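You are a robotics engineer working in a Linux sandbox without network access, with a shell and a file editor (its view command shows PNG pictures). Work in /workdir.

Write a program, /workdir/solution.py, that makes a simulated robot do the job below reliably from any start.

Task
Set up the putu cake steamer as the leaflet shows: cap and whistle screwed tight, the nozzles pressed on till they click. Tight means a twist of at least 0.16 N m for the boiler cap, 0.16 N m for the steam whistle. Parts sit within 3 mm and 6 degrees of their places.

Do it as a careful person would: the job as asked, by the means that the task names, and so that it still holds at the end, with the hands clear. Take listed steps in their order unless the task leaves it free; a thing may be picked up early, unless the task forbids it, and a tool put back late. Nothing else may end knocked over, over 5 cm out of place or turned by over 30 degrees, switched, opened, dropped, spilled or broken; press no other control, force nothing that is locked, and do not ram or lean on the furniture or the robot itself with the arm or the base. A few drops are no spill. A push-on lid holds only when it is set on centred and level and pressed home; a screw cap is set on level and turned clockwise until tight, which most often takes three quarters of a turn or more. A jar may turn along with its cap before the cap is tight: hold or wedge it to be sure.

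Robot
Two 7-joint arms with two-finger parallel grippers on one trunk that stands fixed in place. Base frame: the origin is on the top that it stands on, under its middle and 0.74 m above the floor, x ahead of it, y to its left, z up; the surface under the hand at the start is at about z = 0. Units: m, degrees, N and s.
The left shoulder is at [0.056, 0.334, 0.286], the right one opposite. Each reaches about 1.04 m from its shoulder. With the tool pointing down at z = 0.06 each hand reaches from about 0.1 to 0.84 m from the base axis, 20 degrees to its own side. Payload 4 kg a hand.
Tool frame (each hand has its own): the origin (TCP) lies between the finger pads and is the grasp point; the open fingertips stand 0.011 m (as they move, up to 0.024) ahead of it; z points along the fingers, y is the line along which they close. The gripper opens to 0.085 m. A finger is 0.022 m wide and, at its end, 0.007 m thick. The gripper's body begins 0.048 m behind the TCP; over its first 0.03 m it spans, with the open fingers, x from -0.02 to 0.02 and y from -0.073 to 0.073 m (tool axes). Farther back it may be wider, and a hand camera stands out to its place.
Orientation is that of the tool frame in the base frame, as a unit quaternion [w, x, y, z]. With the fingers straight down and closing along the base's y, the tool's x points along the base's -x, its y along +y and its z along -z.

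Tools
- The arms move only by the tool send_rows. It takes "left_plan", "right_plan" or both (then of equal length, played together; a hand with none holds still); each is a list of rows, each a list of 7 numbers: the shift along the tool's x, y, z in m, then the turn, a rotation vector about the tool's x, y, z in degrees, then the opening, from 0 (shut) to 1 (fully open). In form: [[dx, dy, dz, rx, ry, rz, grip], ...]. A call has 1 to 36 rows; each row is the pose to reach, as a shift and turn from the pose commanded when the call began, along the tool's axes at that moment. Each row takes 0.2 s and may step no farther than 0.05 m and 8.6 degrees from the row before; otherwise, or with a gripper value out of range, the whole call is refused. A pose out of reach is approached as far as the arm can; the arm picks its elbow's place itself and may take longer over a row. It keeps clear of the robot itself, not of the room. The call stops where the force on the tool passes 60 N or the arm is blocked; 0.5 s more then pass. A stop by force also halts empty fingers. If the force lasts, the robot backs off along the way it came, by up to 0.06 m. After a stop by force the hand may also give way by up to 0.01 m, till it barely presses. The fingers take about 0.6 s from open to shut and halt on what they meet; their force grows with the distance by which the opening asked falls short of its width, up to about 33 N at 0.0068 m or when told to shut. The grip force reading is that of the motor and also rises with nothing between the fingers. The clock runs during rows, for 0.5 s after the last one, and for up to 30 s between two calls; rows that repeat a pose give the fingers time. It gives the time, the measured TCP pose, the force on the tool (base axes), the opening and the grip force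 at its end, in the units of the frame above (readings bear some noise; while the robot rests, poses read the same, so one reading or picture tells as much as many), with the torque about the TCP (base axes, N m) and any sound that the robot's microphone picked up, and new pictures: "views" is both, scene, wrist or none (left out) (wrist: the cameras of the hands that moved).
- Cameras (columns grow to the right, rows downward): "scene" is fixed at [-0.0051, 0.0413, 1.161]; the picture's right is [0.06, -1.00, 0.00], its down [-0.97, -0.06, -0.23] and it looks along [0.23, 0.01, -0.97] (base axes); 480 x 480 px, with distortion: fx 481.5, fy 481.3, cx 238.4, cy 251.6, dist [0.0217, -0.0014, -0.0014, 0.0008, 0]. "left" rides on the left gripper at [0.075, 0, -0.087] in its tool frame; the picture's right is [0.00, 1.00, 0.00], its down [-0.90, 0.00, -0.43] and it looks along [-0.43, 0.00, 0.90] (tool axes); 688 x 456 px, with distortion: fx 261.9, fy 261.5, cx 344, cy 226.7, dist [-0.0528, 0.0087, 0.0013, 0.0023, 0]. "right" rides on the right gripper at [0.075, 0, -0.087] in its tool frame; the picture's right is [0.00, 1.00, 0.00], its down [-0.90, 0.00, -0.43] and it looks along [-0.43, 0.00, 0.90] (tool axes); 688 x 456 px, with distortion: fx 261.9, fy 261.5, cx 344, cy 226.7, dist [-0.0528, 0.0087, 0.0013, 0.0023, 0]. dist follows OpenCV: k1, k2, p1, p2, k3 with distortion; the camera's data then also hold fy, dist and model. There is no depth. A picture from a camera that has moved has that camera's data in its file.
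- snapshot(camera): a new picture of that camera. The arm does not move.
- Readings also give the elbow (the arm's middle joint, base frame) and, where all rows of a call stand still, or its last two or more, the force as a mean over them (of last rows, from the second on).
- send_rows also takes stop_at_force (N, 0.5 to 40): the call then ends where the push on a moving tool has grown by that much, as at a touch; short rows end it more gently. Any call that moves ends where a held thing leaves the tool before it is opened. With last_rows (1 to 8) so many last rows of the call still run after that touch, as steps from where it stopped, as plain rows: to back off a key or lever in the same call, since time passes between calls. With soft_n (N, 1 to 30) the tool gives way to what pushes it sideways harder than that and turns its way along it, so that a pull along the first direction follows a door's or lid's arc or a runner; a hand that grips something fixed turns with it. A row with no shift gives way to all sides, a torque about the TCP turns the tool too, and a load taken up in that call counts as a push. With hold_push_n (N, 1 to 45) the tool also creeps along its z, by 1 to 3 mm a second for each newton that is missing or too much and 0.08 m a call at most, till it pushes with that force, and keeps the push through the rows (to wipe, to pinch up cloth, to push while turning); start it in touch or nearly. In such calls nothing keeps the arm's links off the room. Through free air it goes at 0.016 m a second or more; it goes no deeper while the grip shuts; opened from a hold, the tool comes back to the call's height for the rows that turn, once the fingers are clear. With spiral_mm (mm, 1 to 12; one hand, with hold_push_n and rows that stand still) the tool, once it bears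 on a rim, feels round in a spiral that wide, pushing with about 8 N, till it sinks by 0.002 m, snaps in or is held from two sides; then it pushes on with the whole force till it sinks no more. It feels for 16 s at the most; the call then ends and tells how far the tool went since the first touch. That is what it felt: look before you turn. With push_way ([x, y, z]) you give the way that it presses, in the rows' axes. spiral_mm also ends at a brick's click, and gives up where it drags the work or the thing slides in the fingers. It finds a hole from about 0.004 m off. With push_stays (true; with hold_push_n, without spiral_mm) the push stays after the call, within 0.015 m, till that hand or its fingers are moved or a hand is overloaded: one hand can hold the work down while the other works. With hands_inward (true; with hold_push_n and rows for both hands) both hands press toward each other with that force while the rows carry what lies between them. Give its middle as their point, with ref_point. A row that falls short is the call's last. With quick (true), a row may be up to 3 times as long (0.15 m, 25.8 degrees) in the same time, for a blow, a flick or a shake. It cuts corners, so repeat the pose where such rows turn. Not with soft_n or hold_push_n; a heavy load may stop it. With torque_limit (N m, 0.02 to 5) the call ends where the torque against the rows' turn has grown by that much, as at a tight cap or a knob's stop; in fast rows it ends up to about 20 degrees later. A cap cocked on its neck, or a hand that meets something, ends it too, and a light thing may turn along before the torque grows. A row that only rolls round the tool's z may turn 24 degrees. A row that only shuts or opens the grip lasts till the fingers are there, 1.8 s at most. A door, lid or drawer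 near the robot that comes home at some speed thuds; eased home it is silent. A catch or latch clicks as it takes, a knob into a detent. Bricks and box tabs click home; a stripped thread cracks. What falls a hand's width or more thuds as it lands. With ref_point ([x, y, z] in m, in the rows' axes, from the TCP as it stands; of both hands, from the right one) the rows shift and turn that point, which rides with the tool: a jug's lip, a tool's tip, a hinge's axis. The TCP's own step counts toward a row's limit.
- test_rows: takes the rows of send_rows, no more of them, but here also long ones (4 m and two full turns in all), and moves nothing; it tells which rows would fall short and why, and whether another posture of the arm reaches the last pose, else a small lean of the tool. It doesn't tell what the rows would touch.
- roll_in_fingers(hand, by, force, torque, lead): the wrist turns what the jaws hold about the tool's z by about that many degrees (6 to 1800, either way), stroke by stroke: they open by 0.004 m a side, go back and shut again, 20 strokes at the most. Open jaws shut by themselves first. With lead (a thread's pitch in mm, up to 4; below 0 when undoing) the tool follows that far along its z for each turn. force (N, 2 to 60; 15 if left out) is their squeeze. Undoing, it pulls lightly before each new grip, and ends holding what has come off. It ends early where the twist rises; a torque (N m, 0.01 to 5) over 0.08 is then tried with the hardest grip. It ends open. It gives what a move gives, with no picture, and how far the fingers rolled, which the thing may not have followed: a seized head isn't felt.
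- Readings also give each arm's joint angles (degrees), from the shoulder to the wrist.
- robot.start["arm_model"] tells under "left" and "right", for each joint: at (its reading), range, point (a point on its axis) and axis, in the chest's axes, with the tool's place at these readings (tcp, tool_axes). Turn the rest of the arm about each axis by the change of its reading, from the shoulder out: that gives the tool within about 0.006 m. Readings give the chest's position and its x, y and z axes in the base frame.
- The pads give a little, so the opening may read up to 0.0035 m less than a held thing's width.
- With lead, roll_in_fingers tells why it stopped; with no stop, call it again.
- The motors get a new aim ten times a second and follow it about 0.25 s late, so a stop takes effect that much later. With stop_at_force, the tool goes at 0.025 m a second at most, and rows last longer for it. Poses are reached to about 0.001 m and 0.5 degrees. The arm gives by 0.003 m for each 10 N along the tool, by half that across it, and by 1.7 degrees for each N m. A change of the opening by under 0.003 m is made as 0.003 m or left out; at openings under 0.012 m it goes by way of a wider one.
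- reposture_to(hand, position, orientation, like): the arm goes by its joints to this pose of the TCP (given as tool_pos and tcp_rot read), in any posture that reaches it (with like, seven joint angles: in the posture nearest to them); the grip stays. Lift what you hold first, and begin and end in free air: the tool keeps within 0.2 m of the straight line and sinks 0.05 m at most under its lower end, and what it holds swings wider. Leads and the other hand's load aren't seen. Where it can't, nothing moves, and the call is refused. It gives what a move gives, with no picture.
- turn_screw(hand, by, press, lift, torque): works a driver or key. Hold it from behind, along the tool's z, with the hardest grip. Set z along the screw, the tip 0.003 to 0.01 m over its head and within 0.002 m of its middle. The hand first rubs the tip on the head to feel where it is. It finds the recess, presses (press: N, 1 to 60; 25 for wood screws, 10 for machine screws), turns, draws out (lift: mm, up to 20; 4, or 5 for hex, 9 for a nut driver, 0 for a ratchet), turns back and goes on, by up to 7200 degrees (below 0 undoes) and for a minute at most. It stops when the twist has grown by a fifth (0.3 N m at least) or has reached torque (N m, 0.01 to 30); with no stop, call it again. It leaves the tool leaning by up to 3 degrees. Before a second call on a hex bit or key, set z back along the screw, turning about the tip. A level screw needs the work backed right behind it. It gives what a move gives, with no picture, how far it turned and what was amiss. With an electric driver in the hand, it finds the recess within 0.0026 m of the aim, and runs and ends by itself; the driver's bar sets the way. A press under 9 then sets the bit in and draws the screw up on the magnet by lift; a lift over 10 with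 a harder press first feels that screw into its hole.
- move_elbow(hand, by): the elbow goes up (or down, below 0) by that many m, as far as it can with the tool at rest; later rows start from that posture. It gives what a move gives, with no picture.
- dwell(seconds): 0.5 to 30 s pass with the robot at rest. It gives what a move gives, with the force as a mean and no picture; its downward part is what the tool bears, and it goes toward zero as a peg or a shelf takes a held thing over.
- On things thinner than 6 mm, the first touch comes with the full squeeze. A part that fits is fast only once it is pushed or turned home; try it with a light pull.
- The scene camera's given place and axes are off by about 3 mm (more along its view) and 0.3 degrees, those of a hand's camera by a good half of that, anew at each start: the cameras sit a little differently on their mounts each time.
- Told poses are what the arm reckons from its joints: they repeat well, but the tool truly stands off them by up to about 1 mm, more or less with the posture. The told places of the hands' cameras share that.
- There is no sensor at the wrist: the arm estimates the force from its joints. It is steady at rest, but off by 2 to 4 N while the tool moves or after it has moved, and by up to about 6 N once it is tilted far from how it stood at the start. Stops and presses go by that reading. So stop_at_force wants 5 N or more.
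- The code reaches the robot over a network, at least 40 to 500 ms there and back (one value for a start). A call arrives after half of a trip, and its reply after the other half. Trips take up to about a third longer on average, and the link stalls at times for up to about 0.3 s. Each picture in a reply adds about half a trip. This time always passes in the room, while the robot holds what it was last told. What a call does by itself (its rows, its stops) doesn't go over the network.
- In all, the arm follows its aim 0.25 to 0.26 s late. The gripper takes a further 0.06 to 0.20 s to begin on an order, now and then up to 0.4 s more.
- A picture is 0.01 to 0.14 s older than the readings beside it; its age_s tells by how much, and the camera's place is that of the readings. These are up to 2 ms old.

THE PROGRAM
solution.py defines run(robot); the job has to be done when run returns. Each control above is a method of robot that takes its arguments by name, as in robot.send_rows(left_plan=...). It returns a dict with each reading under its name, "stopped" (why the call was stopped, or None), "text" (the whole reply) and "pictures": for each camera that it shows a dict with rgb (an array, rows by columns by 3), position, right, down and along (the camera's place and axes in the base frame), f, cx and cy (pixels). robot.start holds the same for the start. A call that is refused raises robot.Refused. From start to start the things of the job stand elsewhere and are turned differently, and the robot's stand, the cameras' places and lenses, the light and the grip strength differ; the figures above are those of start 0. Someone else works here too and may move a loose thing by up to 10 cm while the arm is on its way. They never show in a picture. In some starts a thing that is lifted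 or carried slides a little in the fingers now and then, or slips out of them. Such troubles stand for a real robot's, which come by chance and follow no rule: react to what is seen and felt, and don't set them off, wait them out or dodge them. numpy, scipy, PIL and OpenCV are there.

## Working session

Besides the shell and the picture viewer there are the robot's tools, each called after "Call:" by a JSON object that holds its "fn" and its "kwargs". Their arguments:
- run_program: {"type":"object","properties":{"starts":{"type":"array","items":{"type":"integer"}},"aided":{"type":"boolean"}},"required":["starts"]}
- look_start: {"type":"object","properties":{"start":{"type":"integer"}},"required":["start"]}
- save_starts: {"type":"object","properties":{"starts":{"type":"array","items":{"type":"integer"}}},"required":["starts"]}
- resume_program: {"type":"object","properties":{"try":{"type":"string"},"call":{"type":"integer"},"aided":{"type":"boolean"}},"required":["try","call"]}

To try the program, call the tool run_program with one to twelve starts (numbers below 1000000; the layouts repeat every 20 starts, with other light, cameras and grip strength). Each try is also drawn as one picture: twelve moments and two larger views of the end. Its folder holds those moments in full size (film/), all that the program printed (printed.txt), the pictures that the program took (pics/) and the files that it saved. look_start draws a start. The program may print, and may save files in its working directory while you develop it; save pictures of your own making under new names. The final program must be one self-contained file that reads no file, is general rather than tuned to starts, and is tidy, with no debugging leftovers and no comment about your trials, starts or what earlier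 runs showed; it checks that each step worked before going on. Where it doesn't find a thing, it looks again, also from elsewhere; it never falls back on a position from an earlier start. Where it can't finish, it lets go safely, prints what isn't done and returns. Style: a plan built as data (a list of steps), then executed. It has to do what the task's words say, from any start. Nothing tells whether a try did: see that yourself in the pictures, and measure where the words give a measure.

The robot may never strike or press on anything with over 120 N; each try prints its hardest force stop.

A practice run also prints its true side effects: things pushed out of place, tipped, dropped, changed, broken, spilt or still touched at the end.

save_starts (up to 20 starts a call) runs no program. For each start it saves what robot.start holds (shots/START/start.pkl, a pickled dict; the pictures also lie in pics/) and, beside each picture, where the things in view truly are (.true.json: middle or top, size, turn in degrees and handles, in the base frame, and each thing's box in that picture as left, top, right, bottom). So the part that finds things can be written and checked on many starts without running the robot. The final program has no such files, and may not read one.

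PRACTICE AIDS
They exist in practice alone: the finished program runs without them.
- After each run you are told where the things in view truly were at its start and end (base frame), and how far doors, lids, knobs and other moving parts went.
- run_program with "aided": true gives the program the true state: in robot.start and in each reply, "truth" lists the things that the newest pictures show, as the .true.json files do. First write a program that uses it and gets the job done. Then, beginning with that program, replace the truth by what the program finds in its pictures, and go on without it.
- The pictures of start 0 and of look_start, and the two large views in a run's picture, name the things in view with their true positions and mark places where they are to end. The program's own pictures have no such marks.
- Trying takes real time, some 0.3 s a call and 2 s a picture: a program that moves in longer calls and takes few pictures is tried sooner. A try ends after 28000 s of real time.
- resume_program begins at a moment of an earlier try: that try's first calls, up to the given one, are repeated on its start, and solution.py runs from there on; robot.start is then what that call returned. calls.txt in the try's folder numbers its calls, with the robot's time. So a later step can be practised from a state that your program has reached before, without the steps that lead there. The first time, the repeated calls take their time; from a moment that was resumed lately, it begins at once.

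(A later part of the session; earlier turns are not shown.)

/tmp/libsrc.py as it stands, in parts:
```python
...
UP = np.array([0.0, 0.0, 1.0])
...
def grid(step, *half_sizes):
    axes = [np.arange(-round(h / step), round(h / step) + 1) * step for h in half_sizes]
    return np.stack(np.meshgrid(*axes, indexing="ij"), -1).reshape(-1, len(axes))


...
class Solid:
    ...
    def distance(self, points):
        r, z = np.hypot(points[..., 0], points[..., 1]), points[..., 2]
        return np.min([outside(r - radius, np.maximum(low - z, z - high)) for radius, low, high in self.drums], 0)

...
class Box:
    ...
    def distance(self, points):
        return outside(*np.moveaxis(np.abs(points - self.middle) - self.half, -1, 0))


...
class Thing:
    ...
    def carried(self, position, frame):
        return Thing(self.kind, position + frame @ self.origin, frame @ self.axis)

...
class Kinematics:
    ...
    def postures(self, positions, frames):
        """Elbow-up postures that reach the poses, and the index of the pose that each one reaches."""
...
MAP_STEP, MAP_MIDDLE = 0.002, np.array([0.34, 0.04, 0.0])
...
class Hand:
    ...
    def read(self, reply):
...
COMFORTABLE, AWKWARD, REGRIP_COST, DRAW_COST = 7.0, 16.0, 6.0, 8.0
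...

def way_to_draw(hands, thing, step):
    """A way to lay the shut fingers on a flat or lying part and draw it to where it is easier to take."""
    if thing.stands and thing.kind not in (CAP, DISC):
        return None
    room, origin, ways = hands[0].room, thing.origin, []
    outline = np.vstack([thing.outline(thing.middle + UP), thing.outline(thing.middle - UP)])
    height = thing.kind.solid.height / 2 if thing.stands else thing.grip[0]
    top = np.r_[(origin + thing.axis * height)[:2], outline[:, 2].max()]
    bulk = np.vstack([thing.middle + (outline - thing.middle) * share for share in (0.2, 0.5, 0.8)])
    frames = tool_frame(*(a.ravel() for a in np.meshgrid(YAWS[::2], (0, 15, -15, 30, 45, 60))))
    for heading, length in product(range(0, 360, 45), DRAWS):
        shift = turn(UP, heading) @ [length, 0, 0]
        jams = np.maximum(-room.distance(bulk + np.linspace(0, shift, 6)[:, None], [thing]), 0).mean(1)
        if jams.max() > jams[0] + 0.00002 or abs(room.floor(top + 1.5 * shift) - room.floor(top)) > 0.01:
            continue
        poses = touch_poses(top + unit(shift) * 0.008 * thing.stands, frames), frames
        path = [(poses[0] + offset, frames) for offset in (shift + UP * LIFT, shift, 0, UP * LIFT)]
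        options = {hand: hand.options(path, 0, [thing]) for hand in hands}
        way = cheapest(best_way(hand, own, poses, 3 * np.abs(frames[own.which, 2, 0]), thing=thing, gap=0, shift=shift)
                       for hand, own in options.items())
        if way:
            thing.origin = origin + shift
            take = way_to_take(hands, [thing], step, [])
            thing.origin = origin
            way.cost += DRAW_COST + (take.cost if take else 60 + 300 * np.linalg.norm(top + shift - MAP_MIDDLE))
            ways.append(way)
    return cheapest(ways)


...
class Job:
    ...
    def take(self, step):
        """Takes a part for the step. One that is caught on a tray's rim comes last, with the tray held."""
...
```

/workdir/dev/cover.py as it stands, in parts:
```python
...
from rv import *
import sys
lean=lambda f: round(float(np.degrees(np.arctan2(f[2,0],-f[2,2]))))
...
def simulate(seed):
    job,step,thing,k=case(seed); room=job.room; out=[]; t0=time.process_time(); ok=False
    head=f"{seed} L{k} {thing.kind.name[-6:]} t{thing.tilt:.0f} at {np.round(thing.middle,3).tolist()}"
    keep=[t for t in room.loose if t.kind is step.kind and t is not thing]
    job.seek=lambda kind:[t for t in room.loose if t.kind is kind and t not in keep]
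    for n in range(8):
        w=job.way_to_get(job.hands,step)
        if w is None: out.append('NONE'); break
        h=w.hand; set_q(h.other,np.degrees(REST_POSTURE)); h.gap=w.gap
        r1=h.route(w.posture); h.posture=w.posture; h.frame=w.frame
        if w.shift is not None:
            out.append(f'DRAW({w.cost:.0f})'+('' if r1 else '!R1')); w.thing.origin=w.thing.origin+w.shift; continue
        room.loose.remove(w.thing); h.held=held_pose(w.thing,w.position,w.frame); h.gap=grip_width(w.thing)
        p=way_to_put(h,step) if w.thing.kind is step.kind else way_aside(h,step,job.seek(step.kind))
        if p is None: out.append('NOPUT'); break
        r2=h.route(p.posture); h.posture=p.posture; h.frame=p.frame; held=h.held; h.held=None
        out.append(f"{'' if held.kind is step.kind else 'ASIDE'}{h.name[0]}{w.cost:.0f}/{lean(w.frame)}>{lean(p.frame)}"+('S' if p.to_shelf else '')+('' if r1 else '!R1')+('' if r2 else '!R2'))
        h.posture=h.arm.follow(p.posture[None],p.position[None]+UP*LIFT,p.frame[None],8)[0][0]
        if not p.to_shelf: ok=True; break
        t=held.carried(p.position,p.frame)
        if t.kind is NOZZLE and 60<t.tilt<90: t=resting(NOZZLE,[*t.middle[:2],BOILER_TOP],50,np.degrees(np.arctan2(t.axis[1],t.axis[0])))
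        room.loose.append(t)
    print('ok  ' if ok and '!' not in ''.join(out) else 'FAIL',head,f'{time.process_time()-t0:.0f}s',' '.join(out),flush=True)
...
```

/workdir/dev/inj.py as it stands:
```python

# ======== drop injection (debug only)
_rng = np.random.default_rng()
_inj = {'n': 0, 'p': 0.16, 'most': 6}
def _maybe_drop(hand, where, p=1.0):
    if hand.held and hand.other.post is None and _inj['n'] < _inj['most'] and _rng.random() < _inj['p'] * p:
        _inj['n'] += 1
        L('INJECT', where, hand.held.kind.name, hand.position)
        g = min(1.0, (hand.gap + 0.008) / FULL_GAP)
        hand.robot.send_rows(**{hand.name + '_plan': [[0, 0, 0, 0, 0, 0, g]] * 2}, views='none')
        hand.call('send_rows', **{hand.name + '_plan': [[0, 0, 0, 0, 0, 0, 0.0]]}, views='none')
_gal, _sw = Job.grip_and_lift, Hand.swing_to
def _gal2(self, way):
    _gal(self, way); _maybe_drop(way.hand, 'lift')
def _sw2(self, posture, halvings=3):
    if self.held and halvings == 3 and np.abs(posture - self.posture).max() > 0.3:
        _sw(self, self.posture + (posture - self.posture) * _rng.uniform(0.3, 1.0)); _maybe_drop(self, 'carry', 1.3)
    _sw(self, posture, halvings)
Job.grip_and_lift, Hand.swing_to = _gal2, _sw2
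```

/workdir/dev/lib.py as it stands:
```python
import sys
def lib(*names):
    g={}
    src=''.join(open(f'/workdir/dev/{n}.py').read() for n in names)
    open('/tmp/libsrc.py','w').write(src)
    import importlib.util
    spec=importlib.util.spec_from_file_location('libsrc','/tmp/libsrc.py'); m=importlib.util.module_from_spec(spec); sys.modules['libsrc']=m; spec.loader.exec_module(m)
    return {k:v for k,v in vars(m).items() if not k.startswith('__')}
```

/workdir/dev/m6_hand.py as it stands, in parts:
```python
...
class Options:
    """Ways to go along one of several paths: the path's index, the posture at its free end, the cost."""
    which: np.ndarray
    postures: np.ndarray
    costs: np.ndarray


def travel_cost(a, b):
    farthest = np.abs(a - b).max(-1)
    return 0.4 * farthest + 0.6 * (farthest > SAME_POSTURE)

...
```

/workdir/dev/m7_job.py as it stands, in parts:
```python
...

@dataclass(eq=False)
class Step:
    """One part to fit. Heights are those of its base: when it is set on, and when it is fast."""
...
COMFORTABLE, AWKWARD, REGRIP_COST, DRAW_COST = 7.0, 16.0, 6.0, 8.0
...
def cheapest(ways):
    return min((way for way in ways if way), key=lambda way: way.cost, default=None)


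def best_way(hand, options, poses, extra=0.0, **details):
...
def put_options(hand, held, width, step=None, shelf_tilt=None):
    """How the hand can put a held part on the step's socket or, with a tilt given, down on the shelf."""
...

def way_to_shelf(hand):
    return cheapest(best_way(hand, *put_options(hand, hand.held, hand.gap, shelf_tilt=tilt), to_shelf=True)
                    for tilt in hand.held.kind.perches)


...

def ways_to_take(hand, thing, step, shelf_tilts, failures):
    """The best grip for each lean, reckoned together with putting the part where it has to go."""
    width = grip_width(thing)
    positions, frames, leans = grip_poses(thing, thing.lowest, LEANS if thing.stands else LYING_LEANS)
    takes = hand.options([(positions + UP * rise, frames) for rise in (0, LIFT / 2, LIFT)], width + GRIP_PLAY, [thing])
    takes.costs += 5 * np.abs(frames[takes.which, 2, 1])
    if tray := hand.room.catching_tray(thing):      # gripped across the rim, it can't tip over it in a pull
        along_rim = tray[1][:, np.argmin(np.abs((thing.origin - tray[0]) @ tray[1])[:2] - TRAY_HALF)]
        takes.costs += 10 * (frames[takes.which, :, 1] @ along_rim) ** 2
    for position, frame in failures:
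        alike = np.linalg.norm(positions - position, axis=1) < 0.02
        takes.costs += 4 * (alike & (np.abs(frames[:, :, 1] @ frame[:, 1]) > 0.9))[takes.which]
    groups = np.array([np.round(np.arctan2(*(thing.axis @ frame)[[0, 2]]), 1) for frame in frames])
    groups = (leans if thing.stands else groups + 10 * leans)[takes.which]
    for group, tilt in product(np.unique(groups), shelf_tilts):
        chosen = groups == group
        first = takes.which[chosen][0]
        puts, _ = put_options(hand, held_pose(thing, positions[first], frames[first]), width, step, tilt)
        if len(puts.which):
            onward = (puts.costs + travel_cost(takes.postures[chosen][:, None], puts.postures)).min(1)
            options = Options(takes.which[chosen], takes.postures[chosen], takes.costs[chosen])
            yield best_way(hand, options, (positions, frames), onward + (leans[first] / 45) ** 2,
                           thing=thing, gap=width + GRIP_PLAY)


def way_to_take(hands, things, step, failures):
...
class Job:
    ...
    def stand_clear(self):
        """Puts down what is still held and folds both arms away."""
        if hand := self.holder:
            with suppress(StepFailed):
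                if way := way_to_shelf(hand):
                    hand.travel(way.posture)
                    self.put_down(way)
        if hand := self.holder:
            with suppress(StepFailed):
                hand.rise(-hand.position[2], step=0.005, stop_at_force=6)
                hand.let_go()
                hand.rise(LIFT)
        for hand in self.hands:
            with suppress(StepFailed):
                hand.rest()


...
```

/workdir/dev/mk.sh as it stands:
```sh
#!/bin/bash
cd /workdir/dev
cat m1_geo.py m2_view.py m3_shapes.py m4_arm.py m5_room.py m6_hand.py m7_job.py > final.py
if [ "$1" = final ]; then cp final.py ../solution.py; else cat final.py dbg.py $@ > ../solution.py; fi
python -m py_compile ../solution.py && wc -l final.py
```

```bash
cd /workdir/dev && export OMP_NUM_THREADS=1 && python - <<'E'
s=open('m7_job.py').read()
old="""            way.cost += DRAW_COST + (take.cost if take else 60 + 300 * np.linalg.norm(top + shift - MAP_MIDDLE))
"""
new="""            way.cost += DRAW_COST + (take.cost if take else cost_of_place(room, thing, top + shift))
"""
assert old in s
s=s.replace(old,new)
old="def way_to_draw("
new='''def cost_of_place(room, thing, point):
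    """For a place where no hand can take the thing yet: the more open and central, the cheaper."""
    around = point + np.vstack([grid(0.05, 0.1, 0.1, 0) + UP * height for height in (0.04, 0.1)])
    crowding = np.exp(-np.maximum(room.distance(around, [thing]), 0) / 0.03).mean()
    return 60 + 300 * np.linalg.norm(point - MAP_MIDDLE) + 300 * crowding


def way_to_draw('''
s=s.replace(old,new)
open('m7_job.py','w').write(s)
E
./mk.sh; sed -i "s#/tmp/libsrc.py'#/tmp/libsrc%d.py'%os.getpid()#g; s/^import sys/import sys,os/" lib.py; sed -i 's/for n in range(8)/for n in range(12)/' cover.py; (python cover.py - 257 135 27 & python cover.py - 271 325; wait)
```

```text
2057 final.py
ok   257 L16 e disc t180 at [0.267, -0.262, 0.006] 13s DRAW(295) DRAW(266) DRAW(30) r16/55>-35S r9/16>-74
FAIL 271 L0 e disc t180 at [0.252, -0.15, 0.01] 60s DRAW(245) DRAW(29) r19/45>-45S r12/-8>-8S r11/-8>-8S r11/-8>-8S r11/-8>-8S r11/-8>-8S r11/-8>-8S r11/-8>-8S r11/-8>-8S r11/-8>-8S
ok   135 L13 nozzle t145 at [0.089, 0.475, 0.017] 51s DRAW(223) DRAW(212) DRAW(201) DRAW(192) DRAW(184) DRAW(31) l19/65>-31S l6/24>-26
ok   27 L2 e disc t0 at [0.327, 0.046, 0.121] 7s DRAW(154) DRAW(150) DRAW(17) l7/12>12
FAIL 325 L2 nozzle t145 at [0.152, 0.471, 0.017] 133s DRAW(223) DRAW(207) DRAW(197) DRAW(186) DRAW(178) DRAW(174) DRAW(173) DRAW(173) DRAW(172) DRAW(173) DRAW(172) DRAW(173)
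```

```bash
cd /workdir/dev && export OMP_NUM_THREADS=1 && python - <<'E'
s=open('m7_job.py').read()
a=s.index("def way_to_shelf(hand):")
b=s.index("def ways_to_take(")
new='''def ways_to_shelf(hand):
    """The best way for each tilt and rough heading in which the held part can be put down, the cheapest first."""
    ways = []
    for tilt in hand.held.kind.perches:
        options, poses = put_options(hand, hand.held, hand.gap, shelf_tilt=tilt)
        axes = poses[1][options.which] @ hand.held.axis
        groups = np.round(np.arctan2(axes[:, 1], axes[:, 0]) / np.radians(60)) * (tilt > 0)
        ways += [best_way(hand, options.only(groups == group), poses, to_shelf=True) for group in np.unique(groups)]
    return sorted(filter(None, ways), key=lambda way: way.cost)


def way_to_regrip(hand, step):
    """A way to put the held part down so that it can be taken well for the step."""
    totals = {}
    for way in ways_to_shelf(hand):
        take = way_to_take([hand, hand.other], [hand.held.carried(way.position, way.frame)], step, [])
        totals[way] = way.cost + (take.cost if take else 100)
        if take and take.cost < COMFORTABLE:
            break
    return min(totals, key=totals.get, default=None)


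def way_to_put(hand, step):
    direct = best_way(hand, *put_options(hand, hand.held, hand.gap, step))
    if hand.unsure:
        return way_to_regrip(hand, step) or direct
    return direct if direct and direct.cost < COMFORTABLE else cheapest([direct, way_to_regrip(hand, step)])


'''
s=s[:a]+new+s[b:]
s=s.replace("@dataclass\nclass Way:","@dataclass(eq=False)\nclass Way:")
old="""            options = Options(takes.which[chosen], takes.postures[chosen], takes.costs[chosen])
            yield best_way(hand, options, (positions, frames), onward + (leans[first] / 45) ** 2,
"""
new="""            yield best_way(hand, takes.only(chosen), (positions, frames), onward + (leans[first] / 45) ** 2,
"""
assert old in s
s=s.replace(old,new)
old="""                if way := way_to_shelf(hand):
"""
new="""                if way := cheapest(ways_to_shelf(hand)):
"""
assert old in s
s=s.replace(old,new)
open('m7_job.py','w').write(s)
s=open('m6_hand.py').read()
old="""    costs: np.ndarray

"""
new="""    costs: np.ndarray

    def only(self, chosen):
        return Options(self.which[chosen], self.postures[chosen], self.costs[chosen])

"""
assert s.count(old)==1
open('m6_hand.py','w').write(s.replace(old,new))
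E
./mk.sh; (python cover.py - 257 73 99 160 161 & python cover.py - 271 143 135; wait)
```

```text
2076 final.py
ok   257 L16 e disc t180 at [0.267, -0.262, 0.006] 18s DRAW(295) DRAW(266) DRAW(30) r16/55>-35S r6/40>-50
ok   73 L17 nozzle t145 at [0.221, 0.117, 0.021] 10s DRAW(27) r16/25>-43S r3/16>-34
ok   271 L0 e disc t180 at [0.252, -0.15, 0.01] 51s DRAW(245) DRAW(29) r19/45>-45S r12/-8>-8S r7/-32>58
ok   99 L0 nozzle t145 at [0.405, 0.148, 0.017] 31s l20/17>-51S l5/-16>-66
ok   143 L19 nozzle t50 at [0.124, 0.378, 0.022] 9s DRAW(34) l22/-33>-32S r6/-23>26
ok   160 L3 nozzle t145 at [0.297, 0.193, 0.021] 21s l18/-1>67S r4/24>-26
ok   161 L0 nozzle t145 at [0.353, 0.252, 0.021] 19s l15/16>-51S l5/0>-50
ok   135 L13 nozzle t145 at [0.089, 0.475, 0.017] 51s DRAW(223) DRAW(212) DRAW(201) DRAW(192) DRAW(184) DRAW(31) l19/65>-31S l6/24>-26
```

```bash
cd /workdir/dev && ./mk.sh inj.py
```

```text
2076 final.py
```

Call:
{"fn": "run_program", "kwargs": {"starts": [24,36,23,27,31,38], "aided": true}}

```text
start 24: the program ran to its end; ended at 1132 s after 535 calls; force stops 0; side effects: none; picture: runs/028_start24/film.png
truly, at the start (base frame, m): steamer boiler middle [0.327, -0.017, 0.068], turned 172.0 degrees; sieve disc middle [0.222, -0.348, 0.01], turned -179.0 degrees; green bamboo tube middle [0.323, -0.263, 0.042], turned -52.0 degrees; sieve disc middle [0.244, -0.269, 0.01], turned 33.0 degrees; yellow bamboo tube middle [0.353, -0.408, 0.042], turned -116.0 degrees; sieve disc middle [0.078, -0.246, 0.006], turned -102.0 degrees; green bamboo tube middle [0.401, -0.267, 0.042], turned 96.0 degrees; sieve disc middle [0.292, -0.381, 0.01], turned 91.0 degrees; yellow bamboo tube middle [0.426, -0.401, 0.042], turned -25.0 degrees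; boiler cap middle [0.339, 0.348, 0.012], turned -19.0 degrees; steam whistle middle [0.419, 0.319, 0.016], turned 110.0 degrees; steam nozzle middle [0.239, 0.339, 0.022], turned 147.0 degrees; steam nozzle middle [0.383, 0.484, 0.018], turned 168.0 degrees; steam nozzle middle [0.24, 0.256, 0.022], turned 180.0 degrees; steam nozzle middle [0.381, 0.165, 0.022], turned 147.0 degrees; steamer leaflet middle [0.599, 0.31, 0.133], turned -88.0 degrees
truly, at the end (base frame, m): steamer boiler middle [0.326, -0.018, 0.068], turned 172.0 degrees; sieve disc middle [0.301, 0.028, 0.142], turned 151.0 degrees; green bamboo tube middle [0.302, 0.029, 0.174], turned -53.0 degrees; yellow bamboo tube middle [0.239, 0.037, 0.174], turned 3.0 degrees; green bamboo tube middle [0.424, 0.011, 0.174], turned 127.0 degrees; sieve disc middle [0.24, 0.037, 0.142], turned 76.0 degrees; yellow bamboo tube middle [0.363, 0.021, 0.174], turned -63.0 degrees; boiler cap middle [0.394, -0.073, 0.131], turned -18.0 degrees; steam whistle middle [0.246, -0.052, 0.154], turned -143.0 degrees; steam nozzle middle [0.302, 0.028, 0.133], turned 15.0 degrees; steam nozzle middle [0.24, 0.037, 0.133], turned 33.0 degrees; steam nozzle middle [0.363, 0.019, 0.133], turned -134.0 degrees; black tray middle [0.319, -0.315, 0.007], turned -88.0 degrees; white tray middle [0.315, 0.293, 0.007], turned -90.0 degrees
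the steam whistle slipped out of the fingers; looking for it
the steam nozzle slipped out of the fingers; looking for it
the steam nozzle slipped out of the fingers; looking for it
the steam nozzle slipped out of the fingers; looking for it
the steam nozzle slipped out of the fingers; looking for it
the yellow tube slipped out of the fingers; looking for it
The steamer is set up.

start 36: the program ran to its end; ended at 1654 s after 663 calls; force stops 0; side effects: none; picture: runs/028_start36/film.png
truly, at the start (base frame, m): steamer boiler middle [0.342, -0.153, 0.068], turned -1.0 degrees; sieve disc middle [0.266, -0.35, 0.01], turned 102.0 degrees; green bamboo tube middle [0.36, -0.311, 0.042], turned -48.0 degrees; sieve disc middle [0.195, -0.387, 0.01], turned 13.0 degrees; yellow bamboo tube middle [0.405, -0.469, 0.042], turned 126.0 degrees; sieve disc middle [0.283, -0.433, 0.01], turned -152.0 degrees; green bamboo tube middle [0.413, -0.396, 0.042], turned -134.0 degrees; sieve disc middle [0.255, -0.514, 0.01], turned -81.0 degrees; yellow bamboo tube middle [0.328, -0.509, 0.042], turned -163.0 degrees; boiler cap middle [0.258, 0.401, 0.008], turned 106.0 degrees; steam whistle middle [0.421, 0.082, 0.015], turned 126.0 degrees; steam nozzle middle [0.24, 0.29, 0.022], turned 180.0 degrees; steam nozzle middle [0.348, 0.398, 0.018], turned 58.0 degrees; steam nozzle middle [0.243, 0.181, 0.022], turned -90.0 degrees; steam nozzle middle [0.27, 0.066, 0.022], turned -102.0 degrees; steamer leaflet middle [0.589, 0.215, 0.133], turned -94.0 degrees
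truly, at the end (base frame, m): steamer boiler middle [0.342, -0.153, 0.068], turned -2.0 degrees; green bamboo tube middle [0.249, -0.192, 0.174], turned 12.0 degrees; sieve disc middle [0.311, -0.193, 0.142], turned -1.0 degrees; yellow bamboo tube middle [0.311, -0.193, 0.174], turned 156.0 degrees; green bamboo tube middle [0.374, -0.196, 0.174], turned -59.0 degrees; yellow bamboo tube middle [0.434, -0.198, 0.174], turned -104.0 degrees; boiler cap middle [0.269, -0.105, 0.131], turned -173.0 degrees; steam whistle middle [0.418, -0.11, 0.154], turned -93.0 degrees; steam nozzle middle [0.372, -0.196, 0.133], turned -166.0 degrees; steam nozzle middle [0.434, -0.197, 0.133], turned 50.0 degrees; steam nozzle middle [0.31, -0.194, 0.133], turned -164.0 degrees; steam nozzle middle [0.248, -0.192, 0.133], turned -146.0 degrees; black tray middle [0.307, -0.428, 0.007], turned -86.0 degrees; white tray middle [0.316, 0.189, 0.007], turned -90.0 degrees
the boiler cap slipped out of the fingers; looking for it
the boiler cap slipped out of the fingers; looking for it
the boiler cap slipped out of the fingers; looking for it
something is in the way of the boiler cap; trying again
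something is in the way of the boiler cap; trying again
the steam whistle slipped out of the fingers; looking for it
the fingers missed the steam nozzle; trying again
the steam nozzle slipped out of the fingers; looking for it
the steam nozzle slipped out of the fingers; looking for it
The steamer is set up.

start 23: the program ran to its end; ended at 1293 s after 573 calls; force stops 0; side effects: none; picture: runs/028_start23/film.png
truly, at the start (base frame, m): steamer boiler middle [0.339, -0.012, 0.068], turned -95.0 degrees; sieve disc middle [0.254, -0.263, 0.01], turned 117.0 degrees; green bamboo tube middle [0.401, -0.204, 0.042], turned -21.0 degrees; sieve disc middle [0.144, -0.309, 0.006], turned 88.0 degrees; yellow bamboo tube middle [0.379, -0.358, 0.042], turned -39.0 degrees; sieve disc middle [0.286, -0.336, 0.01], turned 50.0 degrees; green bamboo tube middle [0.4, -0.287, 0.042], turned 180.0 degrees; sieve disc middle [0.313, -0.437, 0.01], turned 154.0 degrees; yellow bamboo tube middle [0.318, -0.245, 0.042], turned 129.0 degrees; boiler cap middle [0.409, 0.431, 0.012], turned -137.0 degrees; steam whistle middle [0.401, 0.179, 0.016], turned -164.0 degrees; steam nozzle middle [0.236, 0.4, 0.022], turned -178.0 degrees; steam nozzle middle [0.309, 0.303, 0.022], turned 158.0 degrees; steam nozzle middle [0.241, 0.266, 0.022], turned -178.0 degrees; steam nozzle middle [0.406, 0.297, 0.022], turned -53.0 degrees; steamer leaflet middle [0.62, 0.243, 0.133], turned -90.0 degrees
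truly, at the end (base frame, m): steamer boiler middle [0.339, -0.012, 0.068], turned -95.0 degrees; sieve disc middle [0.294, -0.04, 0.142], turned -18.0 degrees; green bamboo tube middle [0.401, -0.204, 0.042], turned -21.0 degrees; sieve disc middle [0.299, 0.023, 0.142], turned 13.0 degrees; yellow bamboo tube middle [0.379, -0.359, 0.042], turned -40.0 degrees; sieve disc middle [0.305, 0.085, 0.142], turned 20.0 degrees; green bamboo tube middle [0.4, -0.287, 0.042], turned -180.0 degrees; sieve disc middle [0.351, -0.23, 0.01], turned -170.0 degrees; yellow bamboo tube middle [0.319, -0.246, 0.042], turned 131.0 degrees; boiler cap middle [0.39, 0.059, 0.131], turned -166.0 degrees; steam whistle middle [0.377, -0.09, 0.154], turned -88.0 degrees; steam nozzle middle [0.289, -0.101, 0.133], turned 174.0 degrees; steam nozzle middle [0.3, 0.023, 0.133], turned 173.0 degrees; steam nozzle middle [0.305, 0.084, 0.133], turned -164.0 degrees; steam nozzle middle [0.295, -0.039, 0.133], turned -127.0 degrees; black tray middle [0.315, -0.32, 0.007], turned -90.0 degrees
the right arm refused to move: it found no way there; nothing moved; trying again
the steam nozzle slipped out of the fingers; looking for it
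the sieve disc slipped out of the fingers; looking for it
the sieve disc slipped out of the fingers; looking for it
the sieve disc slipped out of the fingers; looking for it
the sieve disc slipped out of the fingers; looking for it
the sieve disc slipped out of the fingers; looking for it
no hand can take the sieve disc; trying again
no hand can take the sieve disc; trying again
no hand can take the sieve disc; trying again
no hand can take the sieve disc; trying again
no hand can take the sieve disc; trying again
no hand can take the sieve disc; trying again
no hand can take the sieve disc; trying again
no hand can take the sieve disc; trying again
no hand can take the sieve disc; trying again
no hand can take the sieve disc; trying again
no hand can take the sieve disc; trying again
no hand can take the sieve disc; trying again
no hand can take the sieve disc; trying again
no hand can take the sieve disc; trying again
no hand can take the sieve disc; trying again
no hand can take the sieve disc; trying again
Giving up: the sieve disc on the stub 4 keeps failing.
Not done: sieve disc on the stub 4; green tube on the stub 1; green tube on the stub 3; yellow tube on the stub 2; yellow tube on the stub 4

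start 27: the program ran to its end; ended at 413 s after 175 calls; force stops 0; side effects: none; picture: runs/028_start27/film.png
truly, at the start (base frame, m): steamer boiler middle [0.258, 0.014, 0.068], turned -178.0 degrees; sieve disc middle [0.19, -0.171, 0.01], turned 180.0 degrees; green bamboo tube middle [0.297, -0.217, 0.042], turned 21.0 degrees; sieve disc middle [0.172, -0.239, 0.01], turned -92.0 degrees; yellow bamboo tube middle [0.286, -0.292, 0.042], turned 99.0 degrees; sieve disc middle [0.064, -0.225, 0.006], turned -146.0 degrees; green bamboo tube middle [0.376, -0.159, 0.042], turned -71.0 degrees; sieve disc middle [0.284, -0.357, 0.01], turned -107.0 degrees; yellow bamboo tube middle [0.194, -0.379, 0.042], turned -119.0 degrees; boiler cap middle [0.33, 0.47, 0.012], turned -16.0 degrees; steam whistle middle [0.252, 0.482, 0.016], turned 170.0 degrees; steam nozzle middle [0.193, 0.221, 0.022], turned 9.0 degrees; steam nozzle middle [0.359, 0.241, 0.022], turned 15.0 degrees; steam nozzle middle [0.189, 0.446, 0.022], turned 164.0 degrees; steam nozzle middle [0.251, 0.313, 0.022], turned 146.0 degrees; steamer leaflet middle [0.557, 0.307, 0.133], turned -87.0 degrees
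truly, at the end (base frame, m): steamer boiler middle [0.258, 0.014, 0.068], turned -178.0 degrees; sieve disc middle [0.19, -0.171, 0.01], turned 180.0 degrees; green bamboo tube middle [0.297, -0.219, 0.042], turned 22.0 degrees; sieve disc middle [0.172, -0.239, 0.01], turned -92.0 degrees; yellow bamboo tube middle [0.286, -0.292, 0.042], turned 99.0 degrees; sieve disc middle [0.064, -0.225, 0.006], turned -146.0 degrees; green bamboo tube middle [0.376, -0.159, 0.042], turned -71.0 degrees; sieve disc middle [0.284, -0.357, 0.01], turned -107.0 degrees; yellow bamboo tube middle [0.194, -0.379, 0.042], turned -119.0 degrees; boiler cap middle [0.312, -0.146, 0.012], turned -15.0 degrees; steam whistle middle [0.253, 0.485, 0.015], turned 112.0 degrees; steam nozzle middle [0.193, 0.221, 0.022], turned 9.0 degrees; steam nozzle middle [0.359, 0.241, 0.022], turned 15.0 degrees; steam nozzle middle [0.189, 0.446, 0.022], turned 164.0 degrees; steam nozzle middle [0.251, 0.313, 0.022], turned 146.0 degrees; white tray middle [0.269, 0.355, 0.007], turned -89.0 degrees
the boiler cap slipped out of the fingers; looking for it
the boiler cap slipped out of the fingers; looking for it
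Giving up: the boiler cap on the neck keeps failing.
Not done: boiler cap on the neck; steam whistle on the stud; steam nozzle on the stub 1; steam nozzle on the stub 2; steam nozzle on the stub 3; steam nozzle on the stub 4; sieve disc on the stub 1; sieve disc on the stub 2; sieve disc on the stub 3; sieve disc on the stub 4; green tube on the stub 1; green tube on the stub 3; yellow tube on the stub 2; yellow tube on the stub 4

start 31: the program ran to its end; ended at 2318 s after 1024 calls; force stops 0; side effects: none; picture: runs/028_start31/film.png
truly, at the start (base frame, m): steamer boiler middle [0.34, 0.085, 0.068], turned -90.0 degrees; sieve disc middle [0.119, -0.156, 0.006], turned -17.0 degrees; green bamboo tube middle [0.384, -0.195, 0.042], turned -130.0 degrees; sieve disc middle [0.242, -0.15, 0.01], turned 28.0 degrees; yellow bamboo tube middle [0.242, -0.339, 0.042], turned 112.0 degrees; sieve disc middle [0.1, -0.23, 0.006], turned -114.0 degrees; green bamboo tube middle [0.345, -0.293, 0.042], turned -44.0 degrees; sieve disc middle [0.322, -0.127, 0.01], turned -12.0 degrees; yellow bamboo tube middle [0.312, -0.207, 0.042], turned -132.0 degrees; boiler cap middle [0.424, 0.512, 0.012], turned -81.0 degrees; steam whistle middle [0.424, 0.342, 0.016], turned -94.0 degrees; steam nozzle middle [0.24, 0.49, 0.022], turned 180.0 degrees; steam nozzle middle [0.342, 0.423, 0.022], turned -154.0 degrees; steam nozzle middle [0.243, 0.392, 0.022], turned -12.0 degrees; steam nozzle middle [0.403, 0.26, 0.022], turned -52.0 degrees; steamer leaflet middle [0.574, 0.404, 0.133], turned -90.0 degrees
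truly, at the end (base frame, m): steamer boiler middle [0.341, 0.084, 0.068], turned -90.0 degrees; green bamboo tube middle [0.3, 0.178, 0.174], turned -130.0 degrees; yellow bamboo tube middle [0.299, -0.01, 0.174], turned -158.0 degrees; green bamboo tube middle [0.299, 0.054, 0.174], turned 23.0 degrees; yellow bamboo tube middle [0.301, 0.116, 0.174], turned -132.0 degrees; boiler cap middle [0.386, 0.159, 0.131], turned 175.0 degrees; steam whistle middle [0.386, 0.009, 0.154], turned 165.0 degrees; steam nozzle middle [0.299, -0.009, 0.133], turned 22.0 degrees; steam nozzle middle [0.299, 0.053, 0.133], turned -179.0 degrees; steam nozzle middle [0.299, 0.115, 0.133], turned -112.0 degrees; steam nozzle middle [0.299, 0.177, 0.133], turned -99.0 degrees; white tray middle [0.315, 0.39, 0.007], turned -90.0 degrees; black tray middle [0.325, -0.228, 0.007], turned -87.0 degrees
the steam whistle slipped out of the fingers; looking for it
the sieve disc slipped out of the fingers; looking for it
the sieve disc slipped out of the fingers; looking for it
the sieve disc slipped out of the fingers; looking for it
the sieve disc slipped out of the fingers; looking for it
the sieve disc on the stub 4 did not go home; trying again
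the sieve disc slipped out of the fingers; looking for it
The steamer is set up.

start 38: the program ran to its end; ended at 604 s after 243 calls; force stops 0; side effects: none; picture: runs/028_start38/film.png
truly, at the start (base frame, m): steamer boiler middle [0.342, -0.018, 0.068], turned -89.0 degrees; green bamboo tube middle [0.337, -0.291, 0.042], turned 61.0 degrees; sieve disc middle [0.218, -0.346, 0.01], turned -117.0 degrees; yellow bamboo tube middle [0.343, -0.455, 0.042], turned 159.0 degrees; sieve disc middle [0.281, -0.357, 0.01], turned 45.0 degrees; green bamboo tube middle [0.258, -0.42, 0.042], turned 69.0 degrees; sieve disc middle [0.277, -0.205, 0.01], turned -18.0 degrees; yellow bamboo tube middle [0.416, -0.368, 0.042], turned -65.0 degrees; boiler cap middle [0.375, 0.293, 0.012], turned -4.0 degrees; steam whistle middle [0.329, 0.415, 0.016], turned 2.0 degrees; steam nozzle middle [0.239, 0.352, 0.022], turned 120.0 degrees; steam nozzle middle [0.424, 0.404, 0.022], turned 148.0 degrees; steam nozzle middle [0.235, 0.182, 0.022], turned 14.0 degrees; steam nozzle middle [0.411, 0.18, 0.022], turned -95.0 degrees; steamer leaflet middle [0.609, 0.332, 0.133], turned -94.0 degrees; black tray middle [0.318, -0.334, 0.007], turned -91.0 degrees
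truly, at the end (base frame, m): steamer boiler middle [0.342, -0.018, 0.068], turned -89.0 degrees; sieve disc middle [0.135, -0.241, 0.006], turned -140.0 degrees; green bamboo tube middle [0.337, -0.291, 0.042], turned 61.0 degrees; sieve disc middle [0.218, -0.346, 0.01], turned -117.0 degrees; yellow bamboo tube middle [0.343, -0.455, 0.042], turned 159.0 degrees; sieve disc middle [0.281, -0.357, 0.01], turned 45.0 degrees; green bamboo tube middle [0.258, -0.42, 0.042], turned 69.0 degrees; sieve disc middle [0.277, -0.205, 0.01], turned -18.0 degrees; yellow bamboo tube middle [0.411, -0.372, 0.042], turned -64.0 degrees; boiler cap middle [0.44, -0.372, 0.026], turned 91.0 degrees; steam whistle middle [0.325, 0.418, 0.016], turned 63.0 degrees; steam nozzle middle [0.235, 0.353, 0.022], turned 120.0 degrees; steam nozzle middle [0.42, 0.404, 0.022], turned 147.0 degrees; steam nozzle middle [0.231, 0.183, 0.022], turned 14.0 degrees; steam nozzle middle [0.407, 0.18, 0.022], turned -95.0 degrees; black tray middle [0.318, -0.334, 0.007], turned -91.0 degrees
the boiler cap slipped out of the fingers; looking for it
the boiler cap slipped out of the fingers; looking for it
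the boiler cap on the neck did not go home; trying again
the boiler cap slipped out of the fingers; looking for it
Giving up: no boiler cap was found.
Not done: boiler cap on the neck; steam whistle on the stud; steam nozzle on the stub 1; steam nozzle on the stub 2; steam nozzle on the stub 3; steam nozzle on the stub 4; sieve disc on the stub 1; sieve disc on the stub 2; sieve disc on the stub 3; sieve disc on the stub 4; green tube on the stub 1; green tube on the stub 3; yellow tube on the stub 2; yellow tube on the stub 4
```

```bash
cd /workdir/runs; grep -v "^ *[0-9.]* #[0-9]*     " 028_start27/log.txt | grep -v "examine\|look " | cut -c1-200 | sed -n 1,60p
```

```text
  17.1 #11 survey cpu 20.2 13 things [[-0.1, 0.84, -0.12, 0.09, -0.07, 0.02], [-0.4, 0.66, -0.14, -0.14, 0.03, -0.11]]
  17.1 #11 way left cost 4.2 yaw -60 lean -14 [0.33, 0.4693, 0.0302]  boiler cap o=[329.5, 470.2, 3.4] a=[-0.002, 0.009, 1.0] TRUE err=[-0.5, 0.3, -0.3] tilt=0 yaw=-16.0 cpu 0.6
  45.0 #15 way left cost 3.3 yaw -60 lean -14 [0.3303, 0.4698, 0.0308]  boiler cap o=[329.7, 470.8, 4.0] a=[0.0, -0.0, 1.0] TRUE err=[-0.3, 0.8, 0.2] tilt=0 yaw=-16.0 cpu 0.5
  57.0 #20 took boiler cap o=[7.7, -0.0, 25.8] a=[-0.238, -0.0, -0.971]
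  57.0 #20 way left cost 1.2 yaw -120 lean -14 [0.3331, -0.0293, 0.1549]    cpu 0.0
  63.1 #23 INJECT carry boiler cap [0.3198, -0.0531, 0.2053]
  65.9 #25 FAIL put the boiler cap slipped out of the fingers
  78.4 #34 confirm True 2 refuted []
  78.4 #34 FIND boiler cap ('boiler cap o=[285.4, -174.3, 11.7] a=[-0.048, -0.369, 0.928]', 22, 'TRUE err=[-1.0, -0.4, 7.3] tilt=180 yaw=-24.0') cpu 3
  78.4 #34 way right cost 4.0 yaw -60 lean 0 [0.285, -0.1773, 0.0371]  boiler cap o=[285.4, -174.3, 11.7] a=[-0.048, -0.369, 0.928] TRUE err=[-1.0, -0.4, 7.3] tilt=180 yaw=-24.0 cpu 0.4
  87.4 #37 way left cost 15.8 yaw 98 lean 25 [0.2828, -0.176, 0.035]  boiler cap o=[284.0, -179.0, 27.3] a=[0.046, 0.357, -0.933] TRUE err=[-1.6, 0.9, 7.6] tilt=180 yaw=-24.0 cpu 0.9
  99.5 #42 way left cost 15.1 yaw 97 lean 25 [0.2842, -0.1753, 0.0345]  boiler cap o=[285.3, -178.3, 26.9] a=[0.046, 0.34, -0.939] TRUE err=[-0.3, 1.5, 7.1] tilt=180 yaw=-24.0 cpu 0.9
 111.8 #47 INJECT lift boiler cap [0.2843, -0.175, 0.1297]
 114.4 #49 FAIL take the boiler cap slipped out of the fingers
 129.5 #60 confirm True 2 refuted []
 129.5 #60 FIND boiler cap ('boiler cap o=[313.6, -146.7, 11.8] a=[-0.362, 0.079, 0.929]', 22, 'TRUE err=[-1.4, -0.0, 7.5] tilt=180 yaw=-15.0') cpu 4
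 129.5 #60 way left cost 5.6 yaw 120 lean 12 [0.3112, -0.1469, 0.0378]  boiler cap o=[313.6, -146.7, 11.8] a=[-0.362, 0.079, 0.929] TRUE err=[-1.4, -0.0, 7.5] tilt=180 yaw=-15.0 cpu 0.3
 140.8 #64 no way 0.1
 140.8 #64 way right cost 31.7 yaw -30 lean 0 [0.3113, -0.1457, 0.0579]  boiler cap o=[308.4, -145.1, 27.3] a=[0.36, -0.08, -0.929] TRUE err=[-0.6, 0.2, 7.7] tilt=180 yaw=-15.0 cpu 2.0
 153.5 #69 no way 0.1
 153.5 #69 way right cost 30.7 yaw -30 lean 0 [0.3102, -0.1449, 0.0578]  boiler cap o=[307.3, -144.4, 27.3] a=[0.361, -0.06, -0.931] TRUE err=[-1.7, 1.1, 7.6] tilt=180 yaw=-15.0 cpu 2.2
 163.1 #72 DRAW [-0.04, 0.0, 0.0]
 163.1 #72 took None
 163.1 #72 no way 0.1
 163.1 #72 way right cost 30.7 yaw -30 lean 0 [0.3102, -0.1449, 0.0578]  boiler cap o=[307.3, -144.4, 27.3] a=[0.361, -0.06, -0.931] TRUE err=[-1.7, 1.1, 7.6] tilt=180 yaw=-15.0 cpu 2.1
 166.3 #74 no way 0.1
 166.3 #74 way right cost 30.6 yaw -30 lean 0 [0.3104, -0.1452, 0.0576]  boiler cap o=[307.5, -144.6, 27.1] a=[0.36, -0.074, -0.93] TRUE err=[-1.5, 0.8, 7.5] tilt=180 yaw=-15.0 cpu 1.7
 175.5 #77 DRAW [-0.04, 0.0, 0.0]
 175.5 #77 took None
 175.5 #77 no way 0.1
 175.5 #77 way right cost 30.6 yaw -30 lean 0 [0.3104, -0.1452, 0.0576]  boiler cap o=[307.5, -144.6, 27.1] a=[0.36, -0.074, -0.93] TRUE err=[-1.5, 0.8, 7.5] tilt=180 yaw=-15.0 cpu 1.9
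 178.6 #79 no way 0.1
 178.6 #79 way right cost 231.9 yaw -30 lean 0 [0.3104, -0.145, 0.0575]  boiler cap o=[307.5, -144.3, 27.0] a=[0.359, -0.085, -0.93] TRUE err=[-1.5, 1.0, 7.3] tilt=180 yaw=-15.0 cpu 1.7
 187.8 #82 DRAW [0.0092, -0.0092, 0.0]
 187.8 #82 took None
 187.8 #82 no way 0.1
 187.8 #82 way right cost 231.9 yaw -30 lean 0 [0.3104, -0.145, 0.0575]  boiler cap o=[307.5, -144.3, 27.0] a=[0.359, -0.085, -0.93] TRUE err=[-1.5, 1.0, 7.3] tilt=180 yaw=-15.0 cpu 1.7
 190.7 #84 no way 0.1
 190.7 #84 way right cost 30.7 yaw -30 lean 0 [0.3102, -0.1449, 0.0575]  boiler cap o=[307.3, -144.2, 27.0] a=[0.357, -0.092, -0.929] TRUE err=[-1.7, 1.1, 7.3] tilt=180 yaw=-15.0 cpu 1.9
 199.8 #87 DRAW [-0.04, 0.0, 0.0]
 199.8 #87 took None
 199.8 #87 no way 0.1
 199.8 #87 way right cost 30.7 yaw -30 lean 0 [0.3102, -0.1449, 0.0575]  boiler cap o=[307.3, -144.2, 27.0] a=[0.357, -0.092, -0.929] TRUE err=[-1.7, 1.1, 7.3] tilt=180 yaw=-15.0 cpu 1.9
 202.9 #89 no way 0.1
 202.9 #89 way right cost 232.0 yaw -30 lean 0 [0.3104, -0.1452, 0.0574]  boiler cap o=[307.5, -144.6, 26.9] a=[0.361, -0.071, -0.93] TRUE err=[-1.5, 0.8, 7.2] tilt=180 yaw=-15.0 cpu 1.5
 211.8 #92 DRAW [0.0092, -0.0092, 0.0]
 211.8 #92 took None
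 211.8 #92 no way 0.1
 211.8 #92 way right cost 232.0 yaw -30 lean 0 [0.3104, -0.1452, 0.0574]  boiler cap o=[307.5, -144.6, 26.9] a=[0.361, -0.071, -0.93] TRUE err=[-1.5, 0.8, 7.2] tilt=180 yaw=-15.0 cpu 1.5
 214.5 #94 no way 0.1
 214.5 #94 way right cost 232.2 yaw -30 lean 0 [0.3106, -0.1451, 0.0571]  boiler cap o=[307.7, -144.4, 26.6] a=[0.359, -0.083, -0.93] TRUE err=[-1.3, 0.9, 6.9] tilt=180 yaw=-15.0 cpu 1.5
 223.4 #97 DRAW [0.0092, -0.0092, 0.0]
 223.4 #97 took None
 223.4 #97 no way 0.1
 223.4 #97 way right cost 232.2 yaw -30 lean 0 [0.3106, -0.1451, 0.0571]  boiler cap o=[307.7, -144.4, 26.6] a=[0.359, -0.083, -0.93] TRUE err=[-1.3, 0.9, 6.9] tilt=180 yaw=-15.0 cpu 1.5
 226.0 #99 no way 0.1
 226.0 #99 way right cost 232.1 yaw -30 lean 0 [0.3105, -0.145, 0.0572]  boiler cap o=[307.7, -144.2, 26.6] a=[0.357, -0.092, -0.929] TRUE err=[-1.4, 1.0, 7.0] tilt=180 yaw=-15.0 cpu 1.7
 234.9 #102 DRAW [0.0092, -0.0092, 0.0]
 234.9 #102 took None
 234.9 #102 no way 0.1
```

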